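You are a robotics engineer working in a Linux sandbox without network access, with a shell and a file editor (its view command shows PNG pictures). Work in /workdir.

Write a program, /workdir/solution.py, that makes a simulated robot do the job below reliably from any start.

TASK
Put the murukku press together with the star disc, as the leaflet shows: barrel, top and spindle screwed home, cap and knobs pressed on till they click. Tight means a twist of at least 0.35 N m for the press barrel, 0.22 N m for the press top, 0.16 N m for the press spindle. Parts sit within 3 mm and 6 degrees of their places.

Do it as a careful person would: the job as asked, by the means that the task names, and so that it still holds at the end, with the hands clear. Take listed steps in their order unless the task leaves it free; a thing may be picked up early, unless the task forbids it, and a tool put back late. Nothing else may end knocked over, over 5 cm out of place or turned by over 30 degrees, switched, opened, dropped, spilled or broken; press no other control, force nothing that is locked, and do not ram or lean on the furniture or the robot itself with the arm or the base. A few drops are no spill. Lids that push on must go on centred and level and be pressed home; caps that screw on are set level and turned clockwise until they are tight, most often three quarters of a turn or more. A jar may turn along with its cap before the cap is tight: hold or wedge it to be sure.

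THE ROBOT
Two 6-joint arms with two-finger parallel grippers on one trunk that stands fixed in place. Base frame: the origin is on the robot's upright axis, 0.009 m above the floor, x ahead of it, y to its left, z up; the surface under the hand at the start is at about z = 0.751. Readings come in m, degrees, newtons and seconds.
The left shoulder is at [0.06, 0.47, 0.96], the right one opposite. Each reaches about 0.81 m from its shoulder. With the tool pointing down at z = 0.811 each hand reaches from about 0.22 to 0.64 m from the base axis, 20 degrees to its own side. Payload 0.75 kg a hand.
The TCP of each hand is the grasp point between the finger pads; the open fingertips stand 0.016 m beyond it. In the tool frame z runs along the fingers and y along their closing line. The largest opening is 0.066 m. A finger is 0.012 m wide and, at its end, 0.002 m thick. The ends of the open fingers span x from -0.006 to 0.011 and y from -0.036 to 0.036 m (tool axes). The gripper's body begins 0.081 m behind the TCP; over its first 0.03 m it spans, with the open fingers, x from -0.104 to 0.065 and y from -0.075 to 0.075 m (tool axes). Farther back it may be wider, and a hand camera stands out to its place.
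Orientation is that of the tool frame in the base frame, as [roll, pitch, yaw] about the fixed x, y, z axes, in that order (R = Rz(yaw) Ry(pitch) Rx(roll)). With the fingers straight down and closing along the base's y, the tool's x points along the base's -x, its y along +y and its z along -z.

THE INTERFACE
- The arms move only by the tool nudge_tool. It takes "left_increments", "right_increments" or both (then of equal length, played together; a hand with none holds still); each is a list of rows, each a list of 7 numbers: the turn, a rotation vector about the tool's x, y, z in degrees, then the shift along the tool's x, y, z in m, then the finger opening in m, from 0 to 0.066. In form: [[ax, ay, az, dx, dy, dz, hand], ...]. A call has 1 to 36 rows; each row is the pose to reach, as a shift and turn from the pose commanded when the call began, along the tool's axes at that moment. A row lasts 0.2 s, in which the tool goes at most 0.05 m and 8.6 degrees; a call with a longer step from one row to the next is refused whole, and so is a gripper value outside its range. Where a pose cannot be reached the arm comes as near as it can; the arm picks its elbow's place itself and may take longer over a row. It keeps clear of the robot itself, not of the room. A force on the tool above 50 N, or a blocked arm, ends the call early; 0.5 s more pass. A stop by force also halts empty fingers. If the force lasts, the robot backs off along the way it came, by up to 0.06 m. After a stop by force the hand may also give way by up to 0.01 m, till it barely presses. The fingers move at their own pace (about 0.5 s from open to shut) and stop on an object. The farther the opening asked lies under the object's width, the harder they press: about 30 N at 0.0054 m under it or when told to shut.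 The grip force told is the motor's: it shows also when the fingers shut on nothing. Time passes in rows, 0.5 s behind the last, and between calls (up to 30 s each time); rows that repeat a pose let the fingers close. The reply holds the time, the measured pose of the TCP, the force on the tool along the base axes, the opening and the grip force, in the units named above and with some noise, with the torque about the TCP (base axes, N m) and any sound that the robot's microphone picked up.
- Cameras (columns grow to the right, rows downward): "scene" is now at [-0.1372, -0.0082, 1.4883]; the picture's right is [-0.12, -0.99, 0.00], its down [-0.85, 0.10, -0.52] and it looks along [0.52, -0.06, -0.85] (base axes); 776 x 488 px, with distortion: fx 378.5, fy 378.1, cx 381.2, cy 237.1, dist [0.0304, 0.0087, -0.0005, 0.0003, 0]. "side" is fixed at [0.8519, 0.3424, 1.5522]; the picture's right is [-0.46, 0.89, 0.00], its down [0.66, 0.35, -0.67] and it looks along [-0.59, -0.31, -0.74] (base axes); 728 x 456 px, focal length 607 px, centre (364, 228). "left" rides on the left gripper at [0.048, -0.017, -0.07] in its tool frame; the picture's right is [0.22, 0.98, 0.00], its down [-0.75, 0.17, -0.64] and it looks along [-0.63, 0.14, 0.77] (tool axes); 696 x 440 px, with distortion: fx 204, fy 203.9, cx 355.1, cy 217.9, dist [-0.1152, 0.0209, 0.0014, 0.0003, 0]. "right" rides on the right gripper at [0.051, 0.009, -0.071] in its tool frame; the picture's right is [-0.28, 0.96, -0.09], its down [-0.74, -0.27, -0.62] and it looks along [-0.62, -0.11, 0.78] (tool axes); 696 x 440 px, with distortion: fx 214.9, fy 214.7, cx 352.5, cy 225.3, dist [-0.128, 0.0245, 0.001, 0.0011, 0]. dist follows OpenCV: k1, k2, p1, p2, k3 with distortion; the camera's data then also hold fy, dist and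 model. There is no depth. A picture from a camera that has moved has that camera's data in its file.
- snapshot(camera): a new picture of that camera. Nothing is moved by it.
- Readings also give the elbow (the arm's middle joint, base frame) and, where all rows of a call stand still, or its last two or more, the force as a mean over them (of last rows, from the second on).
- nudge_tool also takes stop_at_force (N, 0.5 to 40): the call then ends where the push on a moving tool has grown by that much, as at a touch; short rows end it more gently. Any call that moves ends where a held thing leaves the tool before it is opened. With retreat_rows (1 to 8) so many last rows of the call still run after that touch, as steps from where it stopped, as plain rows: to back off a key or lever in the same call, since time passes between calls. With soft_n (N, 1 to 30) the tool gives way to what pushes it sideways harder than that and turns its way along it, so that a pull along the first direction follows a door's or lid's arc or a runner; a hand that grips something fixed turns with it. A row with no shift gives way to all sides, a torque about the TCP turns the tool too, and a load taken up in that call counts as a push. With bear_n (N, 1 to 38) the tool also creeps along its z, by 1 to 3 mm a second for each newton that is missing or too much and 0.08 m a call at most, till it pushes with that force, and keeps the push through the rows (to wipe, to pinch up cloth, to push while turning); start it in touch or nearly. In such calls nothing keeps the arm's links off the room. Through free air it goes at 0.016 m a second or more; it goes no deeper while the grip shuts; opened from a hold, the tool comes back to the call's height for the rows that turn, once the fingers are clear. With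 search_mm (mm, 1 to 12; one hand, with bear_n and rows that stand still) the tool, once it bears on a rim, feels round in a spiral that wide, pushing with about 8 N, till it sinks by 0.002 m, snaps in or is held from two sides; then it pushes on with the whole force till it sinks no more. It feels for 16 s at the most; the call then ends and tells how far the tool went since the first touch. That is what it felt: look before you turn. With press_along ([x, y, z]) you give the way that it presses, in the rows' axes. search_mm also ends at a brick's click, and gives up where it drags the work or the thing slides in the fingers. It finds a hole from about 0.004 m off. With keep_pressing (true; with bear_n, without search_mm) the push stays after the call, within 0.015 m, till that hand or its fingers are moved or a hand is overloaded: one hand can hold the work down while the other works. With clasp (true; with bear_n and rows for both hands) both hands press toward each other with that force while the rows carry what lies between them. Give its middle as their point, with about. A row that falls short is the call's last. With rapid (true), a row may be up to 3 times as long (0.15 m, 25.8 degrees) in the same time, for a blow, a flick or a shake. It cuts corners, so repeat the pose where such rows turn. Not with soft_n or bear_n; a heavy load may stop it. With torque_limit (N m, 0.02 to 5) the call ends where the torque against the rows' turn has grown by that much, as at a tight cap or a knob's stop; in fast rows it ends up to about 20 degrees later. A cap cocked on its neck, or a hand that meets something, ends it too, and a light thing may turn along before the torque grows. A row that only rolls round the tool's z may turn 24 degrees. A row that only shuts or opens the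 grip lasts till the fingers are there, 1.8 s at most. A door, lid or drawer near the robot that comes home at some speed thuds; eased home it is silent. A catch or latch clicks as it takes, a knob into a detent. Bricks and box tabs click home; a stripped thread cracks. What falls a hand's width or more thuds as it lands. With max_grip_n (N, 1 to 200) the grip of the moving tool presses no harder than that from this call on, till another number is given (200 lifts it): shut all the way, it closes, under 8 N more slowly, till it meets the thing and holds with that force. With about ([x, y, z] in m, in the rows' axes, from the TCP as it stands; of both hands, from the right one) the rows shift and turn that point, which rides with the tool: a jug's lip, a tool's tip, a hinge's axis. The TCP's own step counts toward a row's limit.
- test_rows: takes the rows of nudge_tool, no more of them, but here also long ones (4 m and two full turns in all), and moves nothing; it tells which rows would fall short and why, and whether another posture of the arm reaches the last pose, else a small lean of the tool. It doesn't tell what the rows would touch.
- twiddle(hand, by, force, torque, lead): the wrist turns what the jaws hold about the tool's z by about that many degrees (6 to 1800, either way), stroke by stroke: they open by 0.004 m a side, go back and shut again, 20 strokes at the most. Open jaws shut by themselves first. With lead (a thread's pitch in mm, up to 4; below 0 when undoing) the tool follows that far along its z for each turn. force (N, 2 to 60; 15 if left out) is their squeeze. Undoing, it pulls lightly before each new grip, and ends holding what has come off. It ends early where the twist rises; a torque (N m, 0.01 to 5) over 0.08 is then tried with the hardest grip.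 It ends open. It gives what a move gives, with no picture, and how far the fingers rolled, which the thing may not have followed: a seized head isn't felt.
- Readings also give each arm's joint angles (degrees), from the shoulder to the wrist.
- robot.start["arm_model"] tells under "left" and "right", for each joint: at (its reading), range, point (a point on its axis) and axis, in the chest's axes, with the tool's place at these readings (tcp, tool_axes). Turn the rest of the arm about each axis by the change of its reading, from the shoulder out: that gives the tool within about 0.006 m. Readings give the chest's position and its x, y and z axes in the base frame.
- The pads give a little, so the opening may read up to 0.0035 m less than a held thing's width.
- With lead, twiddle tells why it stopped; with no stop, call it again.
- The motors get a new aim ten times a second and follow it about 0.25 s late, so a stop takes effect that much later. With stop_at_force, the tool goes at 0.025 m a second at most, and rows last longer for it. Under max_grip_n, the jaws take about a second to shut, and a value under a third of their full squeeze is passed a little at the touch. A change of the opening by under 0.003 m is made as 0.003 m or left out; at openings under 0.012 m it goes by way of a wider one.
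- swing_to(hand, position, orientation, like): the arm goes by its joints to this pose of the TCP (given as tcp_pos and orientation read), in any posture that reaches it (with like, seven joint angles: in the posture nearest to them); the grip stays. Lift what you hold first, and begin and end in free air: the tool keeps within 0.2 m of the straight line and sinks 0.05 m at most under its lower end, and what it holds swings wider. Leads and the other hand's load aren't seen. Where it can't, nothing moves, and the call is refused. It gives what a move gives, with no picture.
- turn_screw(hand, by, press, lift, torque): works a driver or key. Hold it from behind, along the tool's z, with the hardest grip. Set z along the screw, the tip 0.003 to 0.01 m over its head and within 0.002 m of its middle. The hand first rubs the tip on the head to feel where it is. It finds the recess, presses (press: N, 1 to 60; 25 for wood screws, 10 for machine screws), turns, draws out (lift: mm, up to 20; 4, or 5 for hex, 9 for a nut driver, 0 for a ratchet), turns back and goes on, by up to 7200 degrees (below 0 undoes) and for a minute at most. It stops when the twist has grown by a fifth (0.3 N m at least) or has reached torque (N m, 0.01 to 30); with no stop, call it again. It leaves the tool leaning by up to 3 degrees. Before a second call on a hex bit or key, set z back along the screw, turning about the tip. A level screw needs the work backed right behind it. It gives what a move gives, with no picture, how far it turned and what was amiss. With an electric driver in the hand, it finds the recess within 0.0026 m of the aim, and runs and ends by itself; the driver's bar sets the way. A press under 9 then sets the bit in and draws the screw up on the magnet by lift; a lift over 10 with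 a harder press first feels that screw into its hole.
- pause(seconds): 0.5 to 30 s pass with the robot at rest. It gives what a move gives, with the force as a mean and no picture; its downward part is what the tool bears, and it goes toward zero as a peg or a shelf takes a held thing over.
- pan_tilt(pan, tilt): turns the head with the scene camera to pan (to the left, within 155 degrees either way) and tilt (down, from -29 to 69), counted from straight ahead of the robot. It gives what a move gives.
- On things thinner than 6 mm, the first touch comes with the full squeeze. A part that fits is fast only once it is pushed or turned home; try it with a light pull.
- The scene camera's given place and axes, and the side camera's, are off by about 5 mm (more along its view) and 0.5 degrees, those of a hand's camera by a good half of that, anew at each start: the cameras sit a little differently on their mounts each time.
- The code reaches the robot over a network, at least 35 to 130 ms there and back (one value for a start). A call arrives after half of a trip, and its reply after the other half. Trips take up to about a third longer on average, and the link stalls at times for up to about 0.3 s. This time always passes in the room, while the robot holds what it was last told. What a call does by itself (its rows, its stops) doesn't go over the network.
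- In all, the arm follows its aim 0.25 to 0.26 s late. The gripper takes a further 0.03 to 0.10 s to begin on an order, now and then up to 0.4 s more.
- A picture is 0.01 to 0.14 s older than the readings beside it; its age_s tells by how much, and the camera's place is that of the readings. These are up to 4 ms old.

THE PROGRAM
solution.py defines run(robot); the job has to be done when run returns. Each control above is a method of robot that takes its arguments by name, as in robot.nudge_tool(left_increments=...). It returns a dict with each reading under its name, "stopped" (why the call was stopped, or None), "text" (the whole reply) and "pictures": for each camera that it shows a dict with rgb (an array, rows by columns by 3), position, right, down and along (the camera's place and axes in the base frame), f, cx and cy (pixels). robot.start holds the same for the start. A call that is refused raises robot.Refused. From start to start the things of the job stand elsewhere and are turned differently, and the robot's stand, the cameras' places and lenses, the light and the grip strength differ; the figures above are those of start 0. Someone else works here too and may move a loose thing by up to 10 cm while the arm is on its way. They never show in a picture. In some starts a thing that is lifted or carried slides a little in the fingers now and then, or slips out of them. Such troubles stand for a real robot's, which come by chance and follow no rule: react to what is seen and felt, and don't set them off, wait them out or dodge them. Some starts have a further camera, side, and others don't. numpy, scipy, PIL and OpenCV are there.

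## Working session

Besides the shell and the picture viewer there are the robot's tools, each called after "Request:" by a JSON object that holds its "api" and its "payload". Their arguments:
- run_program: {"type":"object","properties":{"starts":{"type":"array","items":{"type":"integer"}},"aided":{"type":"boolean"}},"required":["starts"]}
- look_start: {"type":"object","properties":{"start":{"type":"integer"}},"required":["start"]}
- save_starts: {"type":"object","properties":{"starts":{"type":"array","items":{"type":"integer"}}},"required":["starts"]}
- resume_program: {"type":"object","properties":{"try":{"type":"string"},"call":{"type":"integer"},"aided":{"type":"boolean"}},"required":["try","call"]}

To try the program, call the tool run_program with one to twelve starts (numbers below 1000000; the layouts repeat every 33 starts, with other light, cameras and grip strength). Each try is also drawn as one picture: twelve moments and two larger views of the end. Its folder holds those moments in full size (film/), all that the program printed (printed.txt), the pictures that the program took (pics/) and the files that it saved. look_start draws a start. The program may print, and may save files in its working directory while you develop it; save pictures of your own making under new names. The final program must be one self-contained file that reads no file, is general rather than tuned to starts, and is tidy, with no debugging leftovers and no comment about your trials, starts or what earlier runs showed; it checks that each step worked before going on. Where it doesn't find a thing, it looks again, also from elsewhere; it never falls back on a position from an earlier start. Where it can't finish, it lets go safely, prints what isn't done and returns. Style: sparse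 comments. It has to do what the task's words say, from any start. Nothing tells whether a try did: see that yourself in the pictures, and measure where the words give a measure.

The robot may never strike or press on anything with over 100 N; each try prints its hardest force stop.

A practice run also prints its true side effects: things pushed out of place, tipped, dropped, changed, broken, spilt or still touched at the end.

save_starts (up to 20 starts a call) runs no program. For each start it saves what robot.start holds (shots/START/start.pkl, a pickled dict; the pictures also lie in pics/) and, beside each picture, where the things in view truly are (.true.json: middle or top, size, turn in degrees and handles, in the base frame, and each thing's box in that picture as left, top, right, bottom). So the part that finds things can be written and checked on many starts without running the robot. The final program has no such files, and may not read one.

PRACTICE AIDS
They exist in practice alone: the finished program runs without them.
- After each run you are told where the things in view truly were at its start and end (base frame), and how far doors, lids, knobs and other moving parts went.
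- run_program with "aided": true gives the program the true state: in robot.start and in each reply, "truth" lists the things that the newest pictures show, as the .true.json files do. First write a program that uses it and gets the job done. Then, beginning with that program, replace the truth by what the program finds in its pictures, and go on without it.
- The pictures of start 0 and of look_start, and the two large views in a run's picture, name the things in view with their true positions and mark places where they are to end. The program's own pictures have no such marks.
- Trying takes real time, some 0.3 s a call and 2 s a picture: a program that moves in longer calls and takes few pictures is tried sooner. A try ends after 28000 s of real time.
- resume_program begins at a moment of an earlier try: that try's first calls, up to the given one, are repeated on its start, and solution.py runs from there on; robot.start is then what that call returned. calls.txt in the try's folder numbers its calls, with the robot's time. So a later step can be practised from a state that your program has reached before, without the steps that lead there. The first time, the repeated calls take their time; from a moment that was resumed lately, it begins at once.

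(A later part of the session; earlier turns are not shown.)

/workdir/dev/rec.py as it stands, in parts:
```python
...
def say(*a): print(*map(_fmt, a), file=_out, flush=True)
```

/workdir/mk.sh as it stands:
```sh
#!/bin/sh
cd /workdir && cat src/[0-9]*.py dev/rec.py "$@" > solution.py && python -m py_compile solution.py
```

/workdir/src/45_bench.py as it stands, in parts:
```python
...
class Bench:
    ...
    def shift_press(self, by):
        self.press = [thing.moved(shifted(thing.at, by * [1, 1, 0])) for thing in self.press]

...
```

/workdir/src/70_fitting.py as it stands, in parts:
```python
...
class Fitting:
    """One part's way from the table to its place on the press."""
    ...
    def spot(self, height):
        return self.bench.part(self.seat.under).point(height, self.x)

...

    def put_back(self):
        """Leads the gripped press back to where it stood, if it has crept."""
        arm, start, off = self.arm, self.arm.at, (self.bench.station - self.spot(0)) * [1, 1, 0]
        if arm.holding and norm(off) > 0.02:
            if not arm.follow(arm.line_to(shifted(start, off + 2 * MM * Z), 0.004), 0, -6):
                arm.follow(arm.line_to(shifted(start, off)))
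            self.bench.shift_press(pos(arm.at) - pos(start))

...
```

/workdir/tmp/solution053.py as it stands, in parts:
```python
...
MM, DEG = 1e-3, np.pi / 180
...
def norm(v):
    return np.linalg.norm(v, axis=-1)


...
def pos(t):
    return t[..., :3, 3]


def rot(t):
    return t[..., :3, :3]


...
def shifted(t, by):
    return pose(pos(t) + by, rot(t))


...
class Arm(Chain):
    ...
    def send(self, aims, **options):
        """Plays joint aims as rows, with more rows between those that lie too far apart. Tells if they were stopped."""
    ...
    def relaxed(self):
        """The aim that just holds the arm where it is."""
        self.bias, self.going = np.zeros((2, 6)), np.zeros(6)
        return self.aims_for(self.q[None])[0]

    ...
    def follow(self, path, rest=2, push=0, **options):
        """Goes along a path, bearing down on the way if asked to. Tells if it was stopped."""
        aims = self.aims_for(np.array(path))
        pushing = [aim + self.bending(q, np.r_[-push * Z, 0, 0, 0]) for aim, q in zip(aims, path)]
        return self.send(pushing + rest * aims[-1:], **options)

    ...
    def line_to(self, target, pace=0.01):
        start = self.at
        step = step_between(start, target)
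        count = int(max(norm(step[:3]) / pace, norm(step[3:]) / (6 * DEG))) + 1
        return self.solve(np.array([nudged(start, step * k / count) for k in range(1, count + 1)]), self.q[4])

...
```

Request:
{"api": "run_program", "payload": {"starts": [314,319,329,198,192,136,140,217], "aided": true}}

```text
start 314: the program ran to its end; ended at 1100 s after 688 calls; force stops 0; side effects: mp spindle is still touched; picture: runs/061_start314/film.png
truly, at the start (base frame, m): press stand middle [0.516, -0.059, 0.806], turned -69.0 degrees; star disc middle [0.405, 0.146, 0.787], turned 113.0 degrees; press piston middle [0.502, 0.098, 0.812], turned 91.0 degrees; cross handle middle [0.516, -0.383, 0.789], turned 39.0 degrees; press barrel middle [0.502, 0.316, 0.795], turned -117.0 degrees; press top middle [0.346, 0.301, 0.785], turned 22.0 degrees; press spindle middle [0.727, -0.211, 0.779], turned -5.0 degrees; spindle cap middle [0.519, -0.32, 0.783], turned -26.0 degrees; wooden knob middle [0.467, -0.296, 0.783], turned -148.0 degrees; wooden knob middle [0.689, -0.312, 0.78], turned -85.0 degrees; ribbon disc middle [0.426, 0.067, 0.787], turned -75.0 degrees; pinhole disc middle [0.388, 0.215, 0.787], turned -75.0 degrees; disc board middle [0.452, 0.153, 0.777], turned -75.0 degrees; murukku leaflet middle [0.667, 0.108, 0.902], turned -75.0 degrees
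truly, at the end (base frame, m): press stand middle [0.51, -0.068, 0.806], turned -111.0 degrees; star disc middle [0.509, -0.068, 0.832], turned 4.0 degrees; press piston middle [0.51, -0.067, 0.868], turned -9.0 degrees; cross handle middle [0.516, -0.383, 0.789], turned 39.0 degrees; press barrel middle [0.51, -0.068, 0.869], turned 77.0 degrees; press top middle [0.51, -0.068, 0.909], turned -88.0 degrees; press spindle middle [0.51, -0.068, 0.96], turned -114.0 degrees; spindle cap middle [0.519, -0.32, 0.783], turned -26.0 degrees; wooden knob middle [0.467, -0.296, 0.783], turned -148.0 degrees; wooden knob middle [0.689, -0.312, 0.78], turned -85.0 degrees; ribbon disc middle [0.426, 0.067, 0.787], turned -75.0 degrees; press lever middle [0.388, 0.58, 0.837], turned to -0.0 degrees (shut 0.0, open 140.0); murukku leaflet middle [0.667, 0.108, 0.902], turned -75.0 degrees; press plate middle [0.359, 0.599, 0.803], turned to -0.0 degrees (shut 0.0, open 112.0); spindle board middle [0.559, -0.282, 0.788], turned -83.0 degrees; puri press middle [0.359, 0.6, 0.803], turned -125.0 degrees
truly, parts that move: press lever turns from 0 (shut) to 140 (open) degrees: -0 at the start, -0 to -0 on the way, -0 at the end; press plate turns from 0 (shut) to 112 (open) degrees: -0 at the start, -0 to -0 on the way, -0 at the end

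start 319: the program ran to its end; ended at 1715 s after 967 calls; force stops 0; side effects: none; picture: runs/061_start319/film.png
truly, at the start (base frame, m): press stand middle [0.42, -0.059, 0.79], turned -69.0 degrees; star disc middle [0.38, 0.16, 0.771], turned -91.0 degrees; press piston middle [0.51, 0.327, 0.788], turned 14.0 degrees; cross handle middle [0.477, -0.242, 0.772], turned -158.0 degrees; press barrel middle [0.463, 0.232, 0.798], turned 172.0 degrees; press top middle [0.464, 0.118, 0.776], turned 172.0 degrees; press spindle middle [0.548, -0.346, 0.762], turned 24.0 degrees; spindle cap middle [0.326, -0.409, 0.758], turned 18.0 degrees; wooden knob middle [0.538, -0.289, 0.763], turned 102.0 degrees; wooden knob middle [0.297, -0.342, 0.763], turned -100.0 degrees; ribbon disc middle [0.374, 0.088, 0.771], turned -91.0 degrees; pinhole disc middle [0.376, 0.23, 0.771], turned -91.0 degrees; disc board middle [0.428, 0.158, 0.761], turned -91.0 degrees; spindle board middle [0.422, -0.277, 0.771], turned -92.0 degrees; murukku leaflet middle [0.631, 0.049, 0.885], turned -93.0 degrees
truly, at the end (base frame, m): press stand middle [0.426, -0.049, 0.79], turned -70.0 degrees; star disc middle [0.427, -0.05, 0.817], turned 169.0 degrees; press piston middle [0.426, -0.05, 0.854], turned -81.0 degrees; cross handle middle [0.426, -0.049, 0.964], turned -155.0 degrees; press barrel middle [0.426, -0.049, 0.856], turned -101.0 degrees; press top middle [0.426, -0.049, 0.897], turned 9.0 degrees; press spindle middle [0.426, -0.049, 0.931], turned 84.0 degrees; spindle cap middle [0.426, -0.049, 0.971], turned 155.0 degrees; wooden knob middle [0.378, -0.072, 0.976], turned -115.0 degrees; wooden knob middle [0.474, -0.027, 0.976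], turned -157.0 degrees; press lever middle [0.514, 0.594, 0.819], turned to -0.0 degrees (shut 0.0, open 140.0); press plate middle [0.484, 0.613, 0.785], turned to -0.0 degrees (shut 0.0, open 112.0); puri press middle [0.484, 0.614, 0.786], turned -124.0 degrees; bottle cap middle [0.561, -0.566, 0.77], turned -24.0 degrees; pinhole disc middle [0.376, 0.23, 0.771], turned -91.0 degrees; spindle board middle [0.422, -0.275, 0.771], turned -92.0 degrees
truly, parts that move: press lever turns from 0 (shut) to 140 (open) degrees: -0 at the start, -0 to -0 on the way, -0 at the end; press plate turns from 0 (shut) to 112 (open) degrees: -0 at the start, -0 to -0 on the way, -0 at the end

start 329: the program ran to its end; ended at 1616 s after 946 calls; force stops 0; side effects: none; picture: runs/061_start329/film.png
truly, at the start (base frame, m): press stand middle [0.362, -0.032, 0.804], turned -80.0 degrees; star disc middle [0.329, 0.191, 0.783], turned -113.0 degrees; press piston middle [0.434, 0.182, 0.81], turned 13.0 degrees; cross handle middle [0.354, -0.358, 0.785], turned -61.0 degrees; press barrel middle [0.436, 0.352, 0.792], turned -26.0 degrees; press top middle [0.395, 0.115, 0.789], turned -57.0 degrees; press spindle middle [0.487, -0.177, 0.777], turned 108.0 degrees; spindle cap middle [0.261, -0.388, 0.771], turned 111.0 degrees; wooden knob middle [0.337, -0.164, 0.784], turned 62.0 degrees; wooden knob middle [0.255, -0.151, 0.776], turned 98.0 degrees; ribbon disc middle [0.325, 0.12, 0.783], turned -97.0 degrees; disc board middle [0.38, 0.188, 0.773], turned -97.0 degrees; pinhole disc middle [0.343, 0.267, 0.783], turned -97.0 degrees; spindle board middle [0.365, -0.246, 0.784], turned -101.0 degrees; murukku leaflet middle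 [0.583, 0.079, 0.897], turned -93.0 degrees; big kneading bowl middle [0.712, -0.243, 0.82], turned -93.0 degrees
truly, at the end (base frame, m): press stand middle [0.371, -0.027, 0.804], turned -86.0 degrees; star disc middle [0.371, -0.028, 0.832], turned 108.0 degrees; press piston middle [0.37, -0.027, 0.871], turned 45.0 degrees; cross handle middle [0.371, -0.027, 0.985], turned -130.0 degrees; press barrel middle [0.371, -0.027, 0.872], turned -178.0 degrees; press top middle [0.371, -0.027, 0.915], turned -62.0 degrees; press spindle middle [0.371, -0.027, 0.95], turned 111.0 degrees; spindle cap middle [0.371, -0.027, 0.991], turned 35.0 degrees; wooden knob middle [0.335, -0.069, 0.997], turned -146.0 degrees; wooden knob middle [0.406, 0.015, 0.997], turned -80.0 degrees; press lever middle [0.47, 0.668, 0.832], turned to -0.0 degrees (shut 0.0, open 140.0); press plate middle [0.441, 0.648, 0.798], turned to -0.0 degrees (shut 0.0, open 112.0); puri press middle [0.44, 0.649, 0.798], turned -57.0 degrees; bottle cap middle [0.498, -0.53, 0.783], turned -45.0 degrees; pinhole disc middle [0.343, 0.267, 0.783], turned -97.0 degrees; spindle board middle [0.364, -0.246, 0.784], turned -101.0 degrees
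truly, parts that move: press lever turns from 0 (shut) to 140 (open) degrees: -0 at the start, -0 to -0 on the way, -0 at the end; press plate turns from 0 (shut) to 112 (open) degrees: -0 at the start, -0 to -0 on the way, -0 at the end

start 198: the program ran to its end; ended at 452 s after 263 calls; force stops 0; side effects: mp barrel is still touched; picture: runs/061_start198/film.png
truly, at the start (base frame, m): press stand middle [0.413, -0.03, 0.79], turned -84.0 degrees; star disc middle [0.329, 0.19, 0.77], turned -84.0 degrees; press piston middle [0.388, 0.383, 0.788], turned 20.0 degrees; cross handle middle [0.467, -0.204, 0.772], turned 30.0 degrees; press barrel middle [0.428, 0.273, 0.797], turned -17.0 degrees; press top middle [0.448, 0.1, 0.776], turned -23.0 degrees; press spindle middle [0.309, -0.069, 0.761], turned 145.0 degrees; spindle cap middle [0.331, -0.365, 0.757], turned 45.0 degrees; wooden knob middle [0.489, -0.323, 0.771], turned -129.0 degrees; wooden knob middle [0.428, -0.299, 0.771], turned 114.0 degrees; disc board middle [0.387, 0.187, 0.76], turned -92.0 degrees; pinhole disc middle [0.336, 0.27, 0.77], turned -92.0 degrees; ribbon disc middle [0.332, 0.107, 0.77], turned -92.0 degrees; murukku leaflet middle [0.6, 0.104, 0.884], turned -90.0 degrees; spindle board middle [0.417, -0.233, 0.77], turned -94.0 degrees
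truly, at the end (base frame, m): press stand middle [0.412, -0.03, 0.79], turned -85.0 degrees; star disc middle [0.413, -0.03, 0.817], turned 147.0 degrees; press piston middle [0.388, 0.383, 0.788], turned 20.0 degrees; cross handle middle [0.467, -0.204, 0.772], turned 30.0 degrees; press barrel middle [0.412, -0.03, 0.856], turned 75.0 degrees; press top middle [0.448, 0.1, 0.776], turned -23.0 degrees; press spindle middle [0.309, -0.069, 0.761], turned 145.0 degrees; spindle cap middle [0.331, -0.365, 0.757], turned 45.0 degrees; wooden knob middle [0.489, -0.323, 0.771], turned -129.0 degrees; wooden knob middle [0.428, -0.299, 0.771], turned 114.0 degrees; ribbon disc middle [0.332, 0.107, 0.77], turned -92.0 degrees; spindle board middle [0.417, -0.233, 0.77], turned -94.0 degrees; murukku leaflet middle [0.6, 0.104, 0.884], turned -90.0 degrees; disc board middle [0.387, 0.187, 0.76], turned -92.0 degrees; pinhole disc middle [0.336, 0.27, 0.77], turned -92.0 degrees; press lever middle [0.455, 0.697, 0.819], turned to -0.0 degrees (shut 0.0, open 140.0)
truly, parts that move: press lever turns from 0 (shut) to 140 (open) degrees: -0 at the start, -0 to -0 on the way, -0 at the end; press plate turns from 0 (shut) to 112 (open) degrees: -0 at the start, -0 to -0 on the way, -0 at the end

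start 192: the program ran to its end; ended at 836 s after 552 calls; force stops 0; side effects: mp top is still touched; picture: runs/061_start192/film.png
truly, at the start (base frame, m): press stand middle [0.488, -0.003, 0.805], turned -122.0 degrees; star disc middle [0.493, 0.214, 0.785], turned 70.0 degrees; press piston middle [0.572, 0.179, 0.812], turned -90.0 degrees; cross handle middle [0.494, -0.374, 0.787], turned -87.0 degrees; press barrel middle [0.572, 0.266, 0.802], turned 69.0 degrees; press top middle [0.524, 0.379, 0.783], turned -139.0 degrees; press spindle middle [0.387, -0.237, 0.784], turned -103.0 degrees; spindle cap middle [0.417, -0.2, 0.78], turned 171.0 degrees; wooden knob middle [0.463, -0.168, 0.786], turned -81.0 degrees; wooden knob middle [0.493, -0.252, 0.786], turned 33.0 degrees; ribbon disc middle [0.473, 0.143, 0.785], turned -102.0 degrees; spindle board middle [0.443, -0.252, 0.786], turned -104.0 degrees; pinhole disc middle [0.502, 0.283, 0.785], turned -102.0 degrees; disc board middle [0.533, 0.204, 0.775], turned -102.0 degrees; murukku leaflet middle [0.709, 0.069, 0.899], turned -101.0 degrees
truly, at the end (base frame, m): press stand middle [0.473, -0.022, 0.805], turned -150.0 degrees; star disc middle [0.473, -0.022, 0.834], turned -38.0 degrees; press piston middle [0.473, -0.022, 0.873], turned -101.0 degrees; cross handle middle [0.494, -0.374, 0.787], turned -87.0 degrees; press barrel middle [0.473, -0.022, 0.874], turned -76.0 degrees; press top middle [0.473, -0.022, 0.917], turned -85.0 degrees; press spindle middle [0.387, -0.237, 0.784], turned -103.0 degrees; spindle cap middle [0.417, -0.2, 0.78], turned 171.0 degrees; wooden knob middle [0.463, -0.168, 0.786], turned -81.0 degrees; wooden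 knob middle [0.493, -0.252, 0.786], turned 33.0 degrees; ribbon disc middle [0.473, 0.143, 0.785], turned -102.0 degrees; murukku leaflet middle [0.709, 0.069, 0.899], turned -101.0 degrees; spindle board middle [0.443, -0.252, 0.786], turned -104.0 degrees; disc board middle [0.533, 0.204, 0.775], turned -102.0 degrees; pinhole disc middle [0.502, 0.283, 0.785], turned -102.0 degrees; big kneading bowl middle [0.79, -0.27, 0.823], turned -102.0 degrees
truly, parts that move: press lever turns from 0 (shut) to 140 (open) degrees: -0 at the start, -0 to -0 on the way, -0 at the end; press plate turns from 0 (shut) to 112 (open) degrees: -0 at the start, -0 to -0 on the way, -0 at the end

start 136: the program ran to its end; ended at 833 s after 505 calls; force stops 0; side effects: mp top is still touched; picture: runs/061_start136/film.png
truly, at the start (base frame, m): press stand middle [0.511, -0.148, 0.803], turned -79.0 degrees; star disc middle [0.422, 0.064, 0.783], turned 106.0 degrees; press piston middle [0.487, 0.082, 0.809], turned 101.0 degrees; cross handle middle [0.516, -0.405, 0.784], turned 167.0 degrees; press barrel middle [0.477, 0.157, 0.8], turned 101.0 degrees; press top middle [0.537, -0.005, 0.789], turned 39.0 degrees; press spindle middle [0.442, -0.359, 0.78], turned -157.0 degrees; spindle cap middle [0.555, -0.524, 0.77], turned -141.0 degrees; wooden knob middle [0.494, -0.353, 0.788], turned 158.0 degrees; wooden knob middle [0.482, -0.316, 0.784], turned -9.0 degrees; ribbon disc middle [0.431, -0.015, 0.783], turned -83.0 degrees; pinhole disc middle [0.412, 0.148, 0.783], turned -83.0 degrees; disc board middle [0.469, 0.072, 0.773], turned -83.0 degrees; murukku leaflet middle [0.686, 0.012, 0.897], turned -82.0 degrees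; spindle board middle [0.537, -0.356, 0.783], turned -74.0 degrees
truly, at the end (base frame, m): press stand middle [0.499, -0.16, 0.803], turned -81.0 degrees; star disc middle [0.498, -0.159, 0.83], turned 84.0 degrees; press piston middle [0.498, -0.16, 0.868], turned 122.0 degrees; cross handle middle [0.516, -0.405, 0.784], turned 167.0 degrees; press barrel middle [0.498, -0.16, 0.87], turned 81.0 degrees; press top middle [0.498, -0.16, 0.912], turned 57.0 degrees; press spindle middle [0.442, -0.359, 0.78], turned -157.0 degrees; spindle cap middle [0.555, -0.524, 0.77], turned -141.0 degrees; wooden knob middle [0.494, -0.353, 0.788], turned 158.0 degrees; wooden knob middle [0.482, -0.316, 0.784], turned -9.0 degrees; ribbon disc middle [0.431, -0.015, 0.783], turned -83.0 degrees; spindle board middle [0.537, -0.356, 0.783], turned -74.0 degrees; murukku leaflet middle [0.686, 0.012, 0.897], turned -82.0 degrees; disc board middle [0.469, 0.073, 0.773], turned -83.0 degrees; press lever middle [0.47, 0.538, 0.832], turned to -0.0 degrees (shut 0.0, open 140.0); press plate middle [0.439, 0.555, 0.798], turned to -0.0 degrees (shut 0.0, open 112.0)
truly, parts that move: press lever turns from 0 (shut) to 140 (open) degrees: -0 at the start, -0 to -0 on the way, -0 at the end; press plate turns from 0 (shut) to 112 (open) degrees: -0 at the start, -0 to -0 on the way, -0 at the end

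start 140: the program ran to its end; ended at 500 s after 324 calls; force stops 0; side effects: mp barrel is still touched; picture: runs/061_start140/film.png
truly, at the start (base frame, m): press stand middle [0.388, -0.134, 0.79], turned -87.0 degrees; star disc middle [0.363, 0.091, 0.771], turned 78.0 degrees; press piston middle [0.477, 0.105, 0.796], turned -35.0 degrees; cross handle middle [0.369, -0.475, 0.772], turned -68.0 degrees; press barrel middle [0.465, 0.252, 0.779], turned 165.0 degrees; press top middle [0.437, 0.024, 0.776], turned 55.0 degrees; press spindle middle [0.377, -0.284, 0.77], turned -124.0 degrees; spindle cap middle [0.255, -0.251, 0.758], turned -67.0 degrees; wooden knob middle [0.272, -0.135, 0.764], turned -131.0 degrees; wooden knob middle [0.302, -0.378, 0.772], turned 25.0 degrees; pinhole disc middle [0.377, 0.17, 0.771], turned -101.0 degrees; ribbon disc middle [0.349, 0.019, 0.771], turned -101.0 degrees; disc board middle [0.415, 0.085, 0.761], turned -101.0 degrees; murukku leaflet middle [0.598, -0.041, 0.885], turned -101.0 degrees; spindle board middle [0.357, -0.36, 0.771], turned -111.0 degrees
truly, at the end (base frame, m): press stand middle [0.388, -0.134, 0.79], turned -87.0 degrees; star disc middle [0.388, -0.134, 0.817], turned -9.0 degrees; press piston middle [0.477, 0.105, 0.796], turned -35.0 degrees; cross handle middle [0.369, -0.475, 0.772], turned -68.0 degrees; press barrel middle [0.388, -0.133, 0.856], turned 130.0 degrees; press top middle [0.437, 0.024, 0.776], turned 55.0 degrees; press spindle middle [0.377, -0.284, 0.77], turned -124.0 degrees; spindle cap middle [0.255, -0.251, 0.758], turned -67.0 degrees; wooden knob middle [0.272, -0.135, 0.764], turned -131.0 degrees; wooden knob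 middle [0.302, -0.378, 0.772], turned 25.0 degrees; ribbon disc middle [0.349, 0.019, 0.771], turned -101.0 degrees; murukku leaflet middle [0.598, -0.041, 0.885], turned -101.0 degrees; disc board middle [0.415, 0.085, 0.761], turned -101.0 degrees; spindle board middle [0.357, -0.36, 0.771], turned -111.0 degrees; pinhole disc middle [0.377, 0.17, 0.771], turned -101.0 degrees; press lever middle [0.561, 0.508, 0.82], turned to -0.0 degrees (shut 0.0, open 140.0)
truly, parts that move: press lever turns from 0 (shut) to 140 (open) degrees: -0 at the start, -0 to -0 on the way, -0 at the end; press plate turns from 0 (shut) to 112 (open) degrees: -0 at the start, -0 to -0 on the way, -0 at the end

start 217: the program ran to its end; ended at 797 s after 481 calls; force stops 0; side effects: mp top is still touched; picture: runs/061_start217/film.png
truly, at the start (base frame, m): press stand middle [0.468, 0.075, 0.796], turned -100.0 degrees; star disc middle [0.427, 0.295, 0.775], turned 94.0 degrees; press piston middle [0.53, 0.264, 0.801], turned 86.0 degrees; cross handle middle [0.483, -0.245, 0.778], turned 142.0 degrees; press barrel middle [0.537, 0.359, 0.792], turned -46.0 degrees; press top middle [0.503, 0.198, 0.781], turned -81.0 degrees; press spindle middle [0.342, -0.288, 0.771], turned 43.0 degrees; spindle cap middle [0.485, -0.071, 0.772], turned 68.0 degrees; wooden knob middle [0.401, -0.269, 0.777], turned -128.0 degrees; wooden knob middle [0.548, -0.142, 0.769], turned -153.0 degrees; ribbon disc middle [0.42, 0.213, 0.775], turned -98.0 degrees; spindle board middle [0.417, -0.167, 0.777], turned -91.0 degrees; disc board middle [0.481, 0.288, 0.766], turned -98.0 degrees; pinhole disc middle [0.441, 0.376, 0.775], turned -98.0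 degrees; murukku leaflet middle [0.666, 0.154, 0.891], turned -98.0 degrees
truly, at the end (base frame, m): press stand middle [0.452, 0.076, 0.796], turned -162.0 degrees; star disc middle [0.452, 0.075, 0.823], turned 129.0 degrees; press piston middle [0.452, 0.075, 0.861], turned 54.0 degrees; cross handle middle [0.483, -0.245, 0.778], turned 142.0 degrees; press barrel middle [0.452, 0.076, 0.862], turned 179.0 degrees; press top middle [0.452, 0.076, 0.903], turned 23.0 degrees; press spindle middle [0.342, -0.288, 0.771], turned 43.0 degrees; spindle cap middle [0.485, -0.071, 0.772], turned 68.0 degrees; wooden knob middle [0.401, -0.269, 0.777], turned -128.0 degrees; wooden knob middle [0.548, -0.142, 0.769], turned -153.0 degrees; ribbon disc middle [0.42, 0.214, 0.775], turned -98.0 degrees; murukku leaflet middle [0.666, 0.154, 0.891], turned -98.0 degrees; disc board middle [0.481, 0.288, 0.766], turned -97.0 degrees; spindle board middle [0.417, -0.167, 0.777], turned -91.0 degrees; pinhole disc middle [0.441, 0.376, 0.775], turned -97.0 degrees; bottle cap middle [0.541, -0.442, 0.776], turned -35.0 degrees
truly, parts that move: press lever turns from 0 (shut) to 140 (open) degrees: -0 at the start, -0 to -0 on the way, -0 at the end; press plate turns from 0 (shut) to 112 (open) degrees: -0 at the start, -0 to -0 on the way, -0 at the end
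piston: it is not seen in the fingers
```

```bash
cd /workdir; for s in 314 198 192; do tail -7 runs/061_start$s/out.txt; done; grep -h -A2 BACK runs/061*/out.txt | grep -v "entry\|^--"
```

```text
   press 0.466 0.466 1 [-0.5  0. ] [0.2 0.5]
   likeliest 0 0.596 0.596 0.604 [0.7 0.2 0.7]
  INSPECT 669 0.72 20.8 1.21e-06 0.596 T [  0   0 156] y14 t0 S [510 -68] y-111
  strokes right 135
  entry 6 [0.] 0.153
   press 0.164 0.164 4 [ 0.3 -0.3] [0.]
    return _screw(self)   File "solution.py", line 2186, in screw     note('  stroke', self.bot.robot.n, height + sunk[reached] - home, reached, last - first, step_between(arm.tool(path[reached]), arm.at)[:3] / MM, arm.twist(self.spot(0)), arm.opening / MM, stopped and self.bot.reply['stopped'][:30]) TypeError: 'NoneType' object is not subscriptable 
  stroke 227 5.38 43 43 [-0.4  1.2 -0.6] 0.0359 49.9 False T [ 0  0 69] y-52 t0 S [413 -30] y-84
   press 0.684 0.684 1 [-0.5  0.4] [0.8]
  stroke 235 3.87 32 43 [-0.6 -0.6 -0.1] -0.00821 49.5 stopped in row 36 (right hand) T [ 0  0 68] y65 t0 S [413 -30] y-84
   press 0.632 0.632 1 [0.1 0.1] [0.8]
  stroke 245 2.17 11 43 [ 0.  -0.7 -0.1] -0.0831 49.7 stopped in row 14 (right hand) T [ 0  0 67] y-15 t0 S [413 -30] y-84
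   press 0.676 0.676 1 [-0.3 -0.6] [0.8]
    return _screw(self)   File "solution.py", line 2186, in screw     note('  stroke', self.bot.robot.n, height + sunk[reached] - home, reached, last - first, step_between(arm.tool(path[reached]), arm.at)[:3] / MM, arm.twist(self.spot(0)), arm.opening / MM, stopped and self.bot.reply['stopped'][:30]) TypeError: 'NoneType' object is not subscriptable 
  stroke 526 0.94 17 17 [ 0.  -0.3  0.3] 0.17 26.6 False T [  0   0 113] y76 t0 S [474 -19] y-136
   press 0.484 0.484 1 [-0.3  0.3] [0.7]
  stroke 534 0.582 8 8 [ 0.6 -0.2  0.1] 0.0448 26.3 False T [  0   0 113] y17 t0 S [474 -19] y-136
   press 0.485 0.485 1 [-0.3 -0.5] [0.7]
  stroke 545 0.056 8 8 [0.5 0.3 1.6] 0.0772 26.3 False T [  0   0 112] y-43 t0 S [474 -19] y-136
   press 0.492 0.492 1 [-0.  -0.2] [0.7]
    return _screw(self)   File "solution.py", line 2186, in screw     note('  stroke', self.bot.robot.n, height + sunk[reached] - home, reached, last - first, step_between(arm.tool(path[reached]), arm.at)[:3] / MM, arm.twist(self.spot(0)), arm.opening / MM, stopped and self.bot.reply['stopped'][:30]) TypeError: 'NoneType' object is not subscriptable 
   BACK 282 [-18. -17.] [-16. -14.] [21.24 16.64 -3.68] 48.6 None
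  TIGHT 0.74 T [ 0  0 66] y84 t0 S [ 499 -160] y-80
   BACK 327 [-22.   5.] [-12.  -2.] [13.14  7.39 -4.32] 50 None
  TIGHT 0.704 T [ 0  0 69] y-57 t0 S [474 -19] y-136
   BACK 271 [-18. -13.] [-12.  -8.] [14.05 -8.81 -3.55] 48.1 None
  TIGHT 0.701 T [ 0  0 66] y-177 t0 S [453  74] y-159
   BACK 281 [ 13. -20.] [  7. -10.] [12.69 16.5  -3.86] 46.1 None
  TIGHT 0.581 T [ 0  0 63] y125 t0 S [520 -71] y-70
   BACK 583 [ 1. -2.] [0. 0.] [6.9 8.8 3.6] 22.8 None
  TIGHT 0.35 T [  0   0 103] y-88 t0 S [510 -68] y-111
   BACK 292 [11. 23.] [ 9. 17.] [-16.45 -21.39   6.73] 47.9 None
  TIGHT 0.753 T [ 0  0 66] y-99 t0 S [426 -49] y-70
   BACK 503 [ 8. -8.] [0. 0.] [5.1 5.5 3.9] 24 None
  TIGHT 0.602 T [  0   0 107] y10 t0 S [426 -49] y-70
   BACK 676 [3. 3.] [0. 0.] [2.9 1.6 3.9] 20.7 None
  TIGHT 0.36 T [  0   0 141] y84 t0 S [426 -49] y-70
   BACK 319 [25. -1.] [17.  4.] [-16.66 -14.87  -0.14] 49.9 None
  TIGHT 0.601 T [ 0  0 68] y-172 t0 S [378 -31] y-85
   BACK 539 [-24.  12.] [-10.   4.] [16.04 11.38  5.3 ] 26.5 None
  TIGHT 0.408 T [  0   0 111] y-61 t0 S [371 -27] y-86
   BACK 669 [2. 7.] [0. 0.] [-0.4  1.7  2.3] 21.6 None
  TIGHT 0.291 T [  0   0 146] y108 t0 S [371 -27] y-86
```

```bash
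cd /workdir && cat > tmp/e.py <<'E'
from tmp.ed import *
sub('70',"stopped and self.bot.reply['stopped'][:30])","stopped and str(self.bot.reply['stopped'])[:30])")
fun('70','put_back','''    def put_back(self):
        """Leads the gripped press back to where it stood, if it has crept."""
        arm, start, off = self.arm, self.arm.at, (self.bench.station - self.spot(0)) * [1, 1, 0]
        if arm.holding and norm(off) > 0.03:
            arm.follow(arm.line_to(shifted(start, off + 2 * MM * Z), 0.004), 0, -12)
            arm.send([arm.relaxed()] * 3)
            self.bench.shift_press(pos(arm.at) - pos(start))''')
E
PYTHONPATH=. python tmp/e.py; cat > dev/back.py <<'E'
_screw, _back = Fitting.screw, Fitting.put_back
def _s(self):
    b = self.bench
    if not hasattr(b, 'st0'):
        b.st0 = b.station; b.when = np.random.choice(['top', 'spindle'])
        b.station = b.st0 - 0.04 * rot(b.middle)[:, 0]
    if self.kind == b.when: b.station = b.st0 + 0.008 * rot(b.middle)[:, 0]
    return _screw(self)
def _b(self):
    p = self.spot(0); _back(self)
    say('   BACK', self.bot.robot.n, ((self.bench.station - p) / MM)[:2].round(), ((self.spot(0) - p) / MM)[:2].round(), self.arm.force, self.arm.opening / MM, self.bot.reply['stopped'])
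Fitting.screw, Fitting.put_back = _s, _b
E
./mk.sh dev/main.py dev/back.py; grep -A14 "==== spindle" runs/061_start314/out.txt; grep -h "stroke .*None" runs/061*/out.txt; grep -A40 "==== top" runs/061_start319/out.txt | grep "stroke\|twist"
```

```text
==== spindle
  grasp 7.44 right (36 10.8 3) 120 True
   likeliest 0 0.544 0.544 0.291 [-0.4  0.7 -0.1]
   likeliest 0 0.537 0.537 0.245 [-0.2 -0.4  0.3]
   at [ 0.5 -0.5  0.9] 3
   grip 0.744
  grasp 1.47 right (55 22 4) 50 False
   likeliest 1 0.503 0.593 0.341 [ 0.9  0.5 -0.3]
   likeliest 0 0.584 0.584 0.353 [0.  0.1 0.1]
   at [-0.2 -0.1 -0.3] 2.4
   grip -0.295
   watch left 0.155 10 -120 15 0.00312 0.944
   press 0.466 0.466 1 [-0.2 -0.2] [0.2 0.1]
   likeliest 1 0.509 0.548 0.227 [0.5 0.1 0.4]
  load 646 [ 0.1  1.5 24.2] 1.43 T [  0   1 184] y89 t2 S [510 -68] y-111
  strokes right 345
  stroke 426 6.79 2 45 [-0.2 -0.1 -2.5] -0.0625 25.3 stopped in row 4 (right hand): T [  0   0 114] y-162 t0 S [426 -49] y-70
  stroke 435 6.67 45 45 [ 0.4  0.5 -0.2] 0.0404 23.6 False T [  0   0 112] y-142 t0 S [426 -49] y-70
  stroke 443 4.25 45 45 [ 0.8 -0.2 -0. ] 0.0389 25.3 False T [  0   0 110] y-119 t0 S [426 -49] y-70
  stroke 455 2.44 45 45 [ 0.8  0.  -0.1] 0.0372 23.6 False T [  0   0 108] y-97 t0 S [426 -49] y-70
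  stroke 466 0.651 15 15 [0.6 0.1 0.1] 0.0866 24.4 False T [  0   0 108] y150 t0 S [426 -49] y-70
```

Request:
{"api": "run_program", "payload": {"starts": [314,198,192,136,140,217,177,146], "aided": true}}

```text
start 314: the program ran to its end; ended at 1995 s after 1238 calls; force stops 0; side effects: none; picture: runs/062_start314/film.png
truly, at the start (base frame, m): press stand middle [0.516, -0.059, 0.806], turned -69.0 degrees; star disc middle [0.405, 0.146, 0.787], turned 113.0 degrees; press piston middle [0.502, 0.098, 0.812], turned 91.0 degrees; cross handle middle [0.516, -0.383, 0.789], turned 39.0 degrees; press barrel middle [0.502, 0.316, 0.795], turned -117.0 degrees; press top middle [0.346, 0.301, 0.785], turned 22.0 degrees; press spindle middle [0.727, -0.211, 0.779], turned -5.0 degrees; spindle cap middle [0.519, -0.32, 0.783], turned -26.0 degrees; wooden knob middle [0.467, -0.296, 0.783], turned -148.0 degrees; wooden knob middle [0.689, -0.312, 0.78], turned -85.0 degrees; ribbon disc middle [0.426, 0.067, 0.787], turned -75.0 degrees; pinhole disc middle [0.388, 0.215, 0.787], turned -75.0 degrees; disc board middle [0.452, 0.153, 0.777], turned -75.0 degrees; murukku leaflet middle [0.667, 0.108, 0.902], turned -75.0 degrees
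truly, at the end (base frame, m): press stand middle [0.529, -0.056, 0.806], turned -74.0 degrees; star disc middle [0.528, -0.056, 0.832], turned 41.0 degrees; press piston middle [0.529, -0.056, 0.868], turned 54.0 degrees; cross handle middle [0.529, -0.056, 0.974], turned 62.0 degrees; press barrel middle [0.529, -0.056, 0.869], turned 113.0 degrees; press top middle [0.529, -0.056, 0.91], turned -73.0 degrees; press spindle middle [0.529, -0.056, 0.942], turned -60.0 degrees; spindle cap middle [0.529, -0.056, 0.98], turned -60.0 degrees; wooden knob middle [0.553, -0.011, 0.985], turned -172.0 degrees; wooden knob middle [0.505, -0.101, 0.985], turned -45.0 degrees; press lever middle [0.388, 0.58, 0.837], turned to -0.0 degrees (shut 0.0, open 140.0); press plate middle [0.359, 0.599, 0.803], turned to -0.0 degrees (shut 0.0, open 112.0); puri press middle [0.359, 0.6, 0.803], turned -125.0 degrees; pinhole disc middle [0.387, 0.215, 0.787], turned -75.0 degrees
truly, parts that move: press lever turns from 0 (shut) to 140 (open) degrees: -0 at the start, -0 to -0 on the way, -0 at the end; press plate turns from 0 (shut) to 112 (open) degrees: -0 at the start, -0 to -0 on the way, -0 at the end

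start 198: the program ran to its end; ended at 1808 s after 1038 calls; force stops 0; side effects: none; picture: runs/062_start198/film.png
truly, at the start (base frame, m): press stand middle [0.413, -0.03, 0.79], turned -84.0 degrees; star disc middle [0.329, 0.19, 0.77], turned -84.0 degrees; press piston middle [0.388, 0.383, 0.788], turned 20.0 degrees; cross handle middle [0.467, -0.204, 0.772], turned 30.0 degrees; press barrel middle [0.428, 0.273, 0.797], turned -17.0 degrees; press top middle [0.448, 0.1, 0.776], turned -23.0 degrees; press spindle middle [0.309, -0.069, 0.761], turned 145.0 degrees; spindle cap middle [0.331, -0.365, 0.757], turned 45.0 degrees; wooden knob middle [0.489, -0.323, 0.771], turned -129.0 degrees; wooden knob middle [0.428, -0.299, 0.771], turned 114.0 degrees; disc board middle [0.387, 0.187, 0.76], turned -92.0 degrees; pinhole disc middle [0.336, 0.27, 0.77], turned -92.0 degrees; ribbon disc middle [0.332, 0.107, 0.77], turned -92.0 degrees; murukku leaflet middle [0.6, 0.104, 0.884], turned -90.0 degrees; spindle board middle [0.417, -0.233, 0.77], turned -94.0 degrees
truly, at the end (base frame, m): press stand middle [0.397, -0.036, 0.79], turned -86.0 degrees; star disc middle [0.398, -0.036, 0.817], turned 147.0 degrees; press piston middle [0.397, -0.036, 0.855], turned -125.0 degrees; cross handle middle [0.397, -0.036, 0.965], turned 39.0 degrees; press barrel middle [0.397, -0.036, 0.856], turned 88.0 degrees; press top middle [0.397, -0.036, 0.898], turned 106.0 degrees; press spindle middle [0.397, -0.036, 0.932], turned 100.0 degrees; spindle cap middle [0.397, -0.036, 0.972], turned -174.0 degrees; wooden knob middle [0.356, -0.07, 0.977], turned -106.0 degrees; wooden knob middle [0.438, -0.002, 0.977],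 turned -81.0 degrees; press lever middle [0.455, 0.697, 0.819], turned to -0.0 degrees (shut 0.0, open 140.0); press plate middle [0.429, 0.674, 0.785], turned to -0.0 degrees (shut 0.0, open 112.0); puri press middle [0.427, 0.674, 0.785], turned -51.0 degrees; pinhole disc middle [0.337, 0.27, 0.77], turned -92.0 degrees; bottle cap middle [0.564, -0.515, 0.769], turned -14.0 degrees; spindle board middle [0.417, -0.233, 0.771], turned -94.0 degrees
truly, parts that move: press lever turns from 0 (shut) to 140 (open) degrees: -0 at the start, -0 to -0 on the way, -0 at the end; press plate turns from 0 (shut) to 112 (open) degrees: -0 at the start, -0 to -0 on the way, -0 at the end

start 192: the program ran to its end; ended at 1725 s after 1063 calls; force stops 0; side effects: none; picture: runs/062_start192/film.png
truly, at the start (base frame, m): press stand middle [0.488, -0.003, 0.805], turned -122.0 degrees; star disc middle [0.493, 0.214, 0.785], turned 70.0 degrees; press piston middle [0.572, 0.179, 0.812], turned -90.0 degrees; cross handle middle [0.494, -0.374, 0.787], turned -87.0 degrees; press barrel middle [0.572, 0.266, 0.802], turned 69.0 degrees; press top middle [0.524, 0.379, 0.783], turned -139.0 degrees; press spindle middle [0.387, -0.237, 0.784], turned -103.0 degrees; spindle cap middle [0.417, -0.2, 0.78], turned 171.0 degrees; wooden knob middle [0.463, -0.168, 0.786], turned -81.0 degrees; wooden knob middle [0.493, -0.252, 0.786], turned 33.0 degrees; ribbon disc middle [0.473, 0.143, 0.785], turned -102.0 degrees; spindle board middle [0.443, -0.252, 0.786], turned -104.0 degrees; pinhole disc middle [0.502, 0.283, 0.785], turned -102.0 degrees; disc board middle [0.533, 0.204, 0.775], turned -102.0 degrees; murukku leaflet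 middle [0.709, 0.069, 0.899], turned -101.0 degrees
truly, at the end (base frame, m): press stand middle [0.482, -0.002, 0.805], turned -135.0 degrees; star disc middle [0.482, -0.003, 0.834], turned -22.0 degrees; press piston middle [0.481, -0.003, 0.873], turned -92.0 degrees; cross handle middle [0.482, -0.002, 0.987], turned -150.0 degrees; press barrel middle [0.482, -0.002, 0.874], turned -48.0 degrees; press top middle [0.482, -0.002, 0.917], turned -78.0 degrees; press spindle middle [0.482, -0.002, 0.952], turned -31.0 degrees; spindle cap middle [0.482, -0.002, 0.994], turned 108.0 degrees; wooden knob middle [0.434, -0.03, 0.999], turned -103.0 degrees; wooden knob middle [0.53, 0.025, 0.999], turned -90.0 degrees; bottle cap middle [0.527, -0.527, 0.784], turned 20.0 degrees; pinhole disc middle [0.502, 0.283, 0.785], turned -102.0 degrees; spindle board middle [0.444, -0.252, 0.786], turned -104.0 degrees
truly, parts that move: press lever turns from 0 (shut) to 140 (open) degrees: -0 at the start, -0 to -0 on the way, -0 at the end; press plate turns from 0 (shut) to 112 (open) degrees: -0 at the start, -0 to -0 on the way, -0 at the end

start 136: the program ran to its end; ended at 1604 s after 964 calls; force stops 0; side effects: none; picture: runs/062_start136/film.png
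truly, at the start (base frame, m): press stand middle [0.511, -0.148, 0.803], turned -79.0 degrees; star disc middle [0.422, 0.064, 0.783], turned 106.0 degrees; press piston middle [0.487, 0.082, 0.809], turned 101.0 degrees; cross handle middle [0.516, -0.405, 0.784], turned 167.0 degrees; press barrel middle [0.477, 0.157, 0.8], turned 101.0 degrees; press top middle [0.537, -0.005, 0.789], turned 39.0 degrees; press spindle middle [0.442, -0.359, 0.78], turned -157.0 degrees; spindle cap middle [0.555, -0.524, 0.77], turned -141.0 degrees; wooden knob middle [0.494, -0.353, 0.788], turned 158.0 degrees; wooden knob middle [0.482, -0.316, 0.784], turned -9.0 degrees; ribbon disc middle [0.431, -0.015, 0.783], turned -83.0 degrees; pinhole disc middle [0.412, 0.148, 0.783], turned -83.0 degrees; disc board middle [0.469, 0.072, 0.773], turned -83.0 degrees; murukku leaflet middle [0.686, 0.012, 0.897], turned -82.0 degrees; spindle board middle [0.537, -0.356, 0.783], turned -74.0 degrees
truly, at the end (base frame, m): press stand middle [0.485, -0.152, 0.803], turned -85.0 degrees; star disc middle [0.485, -0.151, 0.83], turned 90.0 degrees; press piston middle [0.484, -0.152, 0.868], turned 30.0 degrees; cross handle middle [0.485, -0.152, 0.98], turned -165.0 degrees; press barrel middle [0.485, -0.152, 0.869], turned 74.0 degrees; press top middle [0.485, -0.152, 0.912], turned -33.0 degrees; press spindle middle [0.485, -0.152, 0.946], turned 133.0 degrees; spindle cap middle [0.485, -0.152, 0.986], turned -97.0 degrees; wooden knob middle [0.537, -0.138, 0.992], turned 146.0 degrees; wooden knob middle [0.433, -0.165, 0.992], turned 157.0 degrees; press lever middle [0.47, 0.538, 0.832], turned to -0.0 degrees (shut 0.0, open 140.0); press plate middle [0.439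, 0.555, 0.798], turned to -0.0 degrees (shut 0.0, open 112.0); puri press middle [0.439, 0.557, 0.798], turned -121.0 degrees; spindle board middle [0.537, -0.356, 0.783], turned -74.0 degrees
truly, parts that move: press lever turns from 0 (shut) to 140 (open) degrees: -0 at the start, -0 to -0 on the way, -0 at the end; press plate turns from 0 (shut) to 112 (open) degrees: -0 at the start, -0 to -0 on the way, -0 at the end

start 140: the program ran to its end; ended at 1870 s after 1063 calls; force stops 0; side effects: none; picture: runs/062_start140/film.png
truly, at the start (base frame, m): press stand middle [0.388, -0.134, 0.79], turned -87.0 degrees; star disc middle [0.363, 0.091, 0.771], turned 78.0 degrees; press piston middle [0.477, 0.105, 0.796], turned -35.0 degrees; cross handle middle [0.369, -0.475, 0.772], turned -68.0 degrees; press barrel middle [0.465, 0.252, 0.779], turned 165.0 degrees; press top middle [0.437, 0.024, 0.776], turned 55.0 degrees; press spindle middle [0.377, -0.284, 0.77], turned -124.0 degrees; spindle cap middle [0.255, -0.251, 0.758], turned -67.0 degrees; wooden knob middle [0.272, -0.135, 0.764], turned -131.0 degrees; wooden knob middle [0.302, -0.378, 0.772], turned 25.0 degrees; pinhole disc middle [0.377, 0.17, 0.771], turned -101.0 degrees; ribbon disc middle [0.349, 0.019, 0.771], turned -101.0 degrees; disc board middle [0.415, 0.085, 0.761], turned -101.0 degrees; murukku leaflet middle [0.598, -0.041, 0.885], turned -101.0 degrees; spindle board middle [0.357, -0.36, 0.771], turned -111.0 degrees
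truly, at the end (base frame, m): press stand middle [0.361, -0.137, 0.79], turned -82.0 degrees; star disc middle [0.362, -0.138, 0.817], turned -2.0 degrees; press piston middle [0.361, -0.137, 0.854], turned -93.0 degrees; cross handle middle [0.361, -0.137, 0.964], turned -103.0 degrees; press barrel middle [0.361, -0.137, 0.856], turned 129.0 degrees; press top middle [0.361, -0.137, 0.897], turned -48.0 degrees; press spindle middle [0.361, -0.137, 0.93], turned -102.0 degrees; spindle cap middle [0.361, -0.137, 0.97], turned 159.0 degrees; wooden knob middle [0.373, -0.086, 0.975], turned 155.0 degrees; wooden knob middle [0.349, -0.188, 0.975], turned -86.0 degrees; spindle board middle [0.357, -0.36, 0.771], turned -111.0 degrees; press lever middle [0.561, 0.508, 0.82], turned to -0.0 degrees (shut 0.0, open 140.0); bottle cap middle [0.436, -0.642, 0.771], turned -19.0 degrees; press plate middle [0.539, 0.536, 0.786], turned to -0.0 degrees (shut 0.0, open 112.0); puri press middle [0.539, 0.537, 0.786], turned -143.0 degrees
truly, parts that move: press lever turns from 0 (shut) to 140 (open) degrees: -0 at the start, -0 to -0 on the way, -0 at the end; press plate turns from 0 (shut) to 112 (open) degrees: -0 at the start, -0 to -0 on the way, -0 at the end

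start 217: the program ran to its end; ended at 2422 s after 1546 calls; force stops 0; side effects: none; picture: runs/062_start217/film.png
truly, at the start (base frame, m): press stand middle [0.468, 0.075, 0.796], turned -100.0 degrees; star disc middle [0.427, 0.295, 0.775], turned 94.0 degrees; press piston middle [0.53, 0.264, 0.801], turned 86.0 degrees; cross handle middle [0.483, -0.245, 0.778], turned 142.0 degrees; press barrel middle [0.537, 0.359, 0.792], turned -46.0 degrees; press top middle [0.503, 0.198, 0.781], turned -81.0 degrees; press spindle middle [0.342, -0.288, 0.771], turned 43.0 degrees; spindle cap middle [0.485, -0.071, 0.772], turned 68.0 degrees; wooden knob middle [0.401, -0.269, 0.777], turned -128.0 degrees; wooden knob middle [0.548, -0.142, 0.769], turned -153.0 degrees; ribbon disc middle [0.42, 0.213, 0.775], turned -98.0 degrees; spindle board middle [0.417, -0.167, 0.777], turned -91.0 degrees; disc board middle [0.481, 0.288, 0.766], turned -98.0 degrees; pinhole disc middle [0.441, 0.376, 0.775], turned -98.0 degrees; murukku leaflet middle [0.666, 0.154, 0.891], turned -98.0 degrees
truly, at the end (base frame, m): press stand middle [0.471, 0.073, 0.796], turned -128.0 degrees; star disc middle [0.471, 0.073, 0.823], turned 160.0 degrees; press piston middle [0.472, 0.074, 0.86], turned 55.0 degrees; cross handle middle [0.471, 0.073, 0.97], turned -117.0 degrees; press barrel middle [0.471, 0.073, 0.862], turned -152.0 degrees; press top middle [0.471, 0.073, 0.903], turned -5.0 degrees; press spindle middle [0.471, 0.073, 0.937], turned 62.0 degrees; spindle cap middle [0.471, 0.073, 0.977], turned 88.0 degrees; wooden knob middle [0.447, 0.026, 0.982], turned 34.0 degrees; wooden knob middle [0.495, 0.121, 0.982], turned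 -124.0 degrees; pinhole disc middle [0.441, 0.376, 0.775], turned -98.0 degrees; bottle cap middle [0.541, -0.442, 0.776], turned -35.0 degrees; disc board middle [0.481, 0.288, 0.766], turned -97.0 degrees; ribbon disc middle [0.419, 0.214, 0.775], turned -98.0 degrees
truly, parts that move: press lever turns from 0 (shut) to 140 (open) degrees: -0 at the start, -0 to -0 on the way, -0 at the end; press plate turns from 0 (shut) to 112 (open) degrees: -0 at the start, -0 to -0 on the way, -0 at the end
knob: it does not go in

start 177: the program ran to its end; ended at 1798 s after 1043 calls; force stops 0; side effects: none; picture: runs/062_start177/film.png
truly, at the start (base frame, m): press stand middle [0.435, 0.034, 0.807], turned -92.0 degrees; star disc middle [0.362, 0.245, 0.787], turned -91.0 degrees; press piston middle [0.43, 0.309, 0.814], turned 137.0 degrees; cross handle middle [0.383, -0.169, 0.787], turned -110.0 degrees; press barrel middle [0.358, 0.402, 0.796], turned 147.0 degrees; press top middle [0.447, 0.17, 0.793], turned -68.0 degrees; press spindle middle [0.482, -0.093, 0.787], turned 82.0 degrees; spindle cap middle [0.528, -0.072, 0.783], turned 119.0 degrees; wooden knob middle [0.604, -0.22, 0.78], turned 4.0 degrees; wooden knob middle [0.508, -0.28, 0.788], turned -172.0 degrees; ribbon disc middle [0.37, 0.172, 0.787], turned -86.0 degrees; disc board middle [0.417, 0.252, 0.777], turned -86.0 degrees; pinhole disc middle [0.359, 0.325, 0.787], turned -86.0 degrees; spindle board middle [0.49, -0.187, 0.788], turned -81.0 degrees; murukku leaflet middle [0.629, 0.172, 0.901], turned -84.0 degrees
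truly, at the end (base frame, m): press stand middle [0.441, 0.034, 0.807], turned -134.0 degrees; star disc middle [0.441, 0.034, 0.835], turned 94.0 degrees; press piston middle [0.441, 0.034, 0.874], turned -3.0 degrees; cross handle middle [0.441, 0.034, 0.987], turned -163.0 degrees; press barrel middle [0.441, 0.034, 0.875], turned 160.0 degrees; press top middle [0.441, 0.034, 0.918], turned 103.0 degrees; press spindle middle [0.441, 0.034, 0.953], turned -163.0 degrees; spindle cap middle [0.441, 0.034, 0.994], turned 89.0 degrees; wooden knob middle [0.493, 0.05, 0.999], turned -2.0 degrees; wooden knob middle [0.389, 0.018, 0.999], turned 97.0 degrees; pinhole disc middle [0.359, 0.325, 0.787], turned -86.0 degrees; press lever middle [0.432, 0.721, 0.836], turned to -0.0 degrees (shut 0.0, open 140.0); press plate middle [0.397, 0.723, 0.802], turned to -0.0 degrees (shut 0.0, open 112.0); puri press middle [0.396, 0.724, 0.802], turned -96.0 degrees; disc board middle [0.416, 0.252, 0.777], turned -86.0 degrees; ribbon disc middle [0.37, 0.172, 0.787], turned -86.0 degrees
truly, parts that move: press lever turns from 0 (shut) to 140 (open) degrees: -0 at the start, -0 to -0 on the way, -0 at the end; press plate turns from 0 (shut) to 112 (open) degrees: -0 at the start, -0 to -0 on the way, -0 at the end

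start 146: the program ran to its end; ended at 1621 s after 890 calls; force stops 0; side effects: none; picture: runs/062_start146/film.png
truly, at the start (base frame, m): press stand middle [0.396, -0.091, 0.791], turned -82.0 degrees; star disc middle [0.385, 0.112, 0.774], turned 91.0 degrees; press piston middle [0.473, 0.113, 0.798], turned 20.0 degrees; cross handle middle [0.345, -0.288, 0.774], turned 39.0 degrees; press barrel middle [0.514, 0.238, 0.781], turned -40.0 degrees; press top middle [0.472, 0.033, 0.778], turned 32.0 degrees; press spindle middle [0.389, -0.375, 0.772], turned 65.0 degrees; spindle cap middle [0.497, -0.254, 0.768], turned -157.0 degrees; wooden knob middle [0.554, -0.261, 0.765], turned 106.0 degrees; wooden knob middle [0.411, -0.446, 0.766], turned 0.0 degrees; ribbon disc middle [0.383, 0.037, 0.774], turned -96.0 degrees; pinhole disc middle [0.398, 0.182, 0.774], turned -96.0 degrees; disc board middle [0.442, 0.104, 0.763], turned -96.0 degrees; murukku leaflet middle [0.64, -0.01, 0.887], turned -95.0 degrees; spindle board middle [0.411, -0.313, 0.773], turned -97.0 degrees
truly, at the end (base frame, m): press stand middle [0.373, -0.087, 0.791], turned -87.0 degrees; star disc middle [0.374, -0.088, 0.818], turned 135.0 degrees; press piston middle [0.373, -0.087, 0.854], turned -54.0 degrees; cross handle middle [0.373, -0.087, 0.961], turned -115.0 degrees; press barrel middle [0.373, -0.087, 0.855], turned 149.0 degrees; press top middle [0.373, -0.087, 0.896], turned 42.0 degrees; press spindle middle [0.373, -0.087, 0.928], turned -54.0 degrees; spindle cap middle [0.373, -0.087, 0.967], turned -63.0 degrees; wooden knob middle [0.351, -0.133, 0.972], turned -128.0 degrees; wooden knob middle [0.395, -0.04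, 0.972], turned -170.0 degrees; press lever middle [0.553, 0.553, 0.822], turned to -0.0 degrees (shut 0.0, open 140.0); press plate middle [0.522, 0.569, 0.788], turned to -0.0 degrees (shut 0.0, open 112.0); puri press middle [0.522, 0.57, 0.788], turned -117.0 degrees; spindle board middle [0.411, -0.314, 0.773], turned -97.0 degrees; bottle cap middle [0.54, -0.607, 0.772], turned -79.0 degrees
truly, parts that move: press lever turns from 0 (shut) to 140 (open) degrees: -0 at the start, -0 to -0 on the way, -0 at the end; press plate turns from 0 (shut) to 112 (open) degrees: -0 at the start, -0 to -0 on the way, -0 at the end
solution.py:1944: RuntimeWarning: invalid value encountered in arccos
  note('  grasp', grasp.cost, grasp.arm.name, grasp.hold[:3], np.arccos(-axis_of(grasp.tool) @ axis_of(grasp.thing.at)) / DEG, bool(rest))
```

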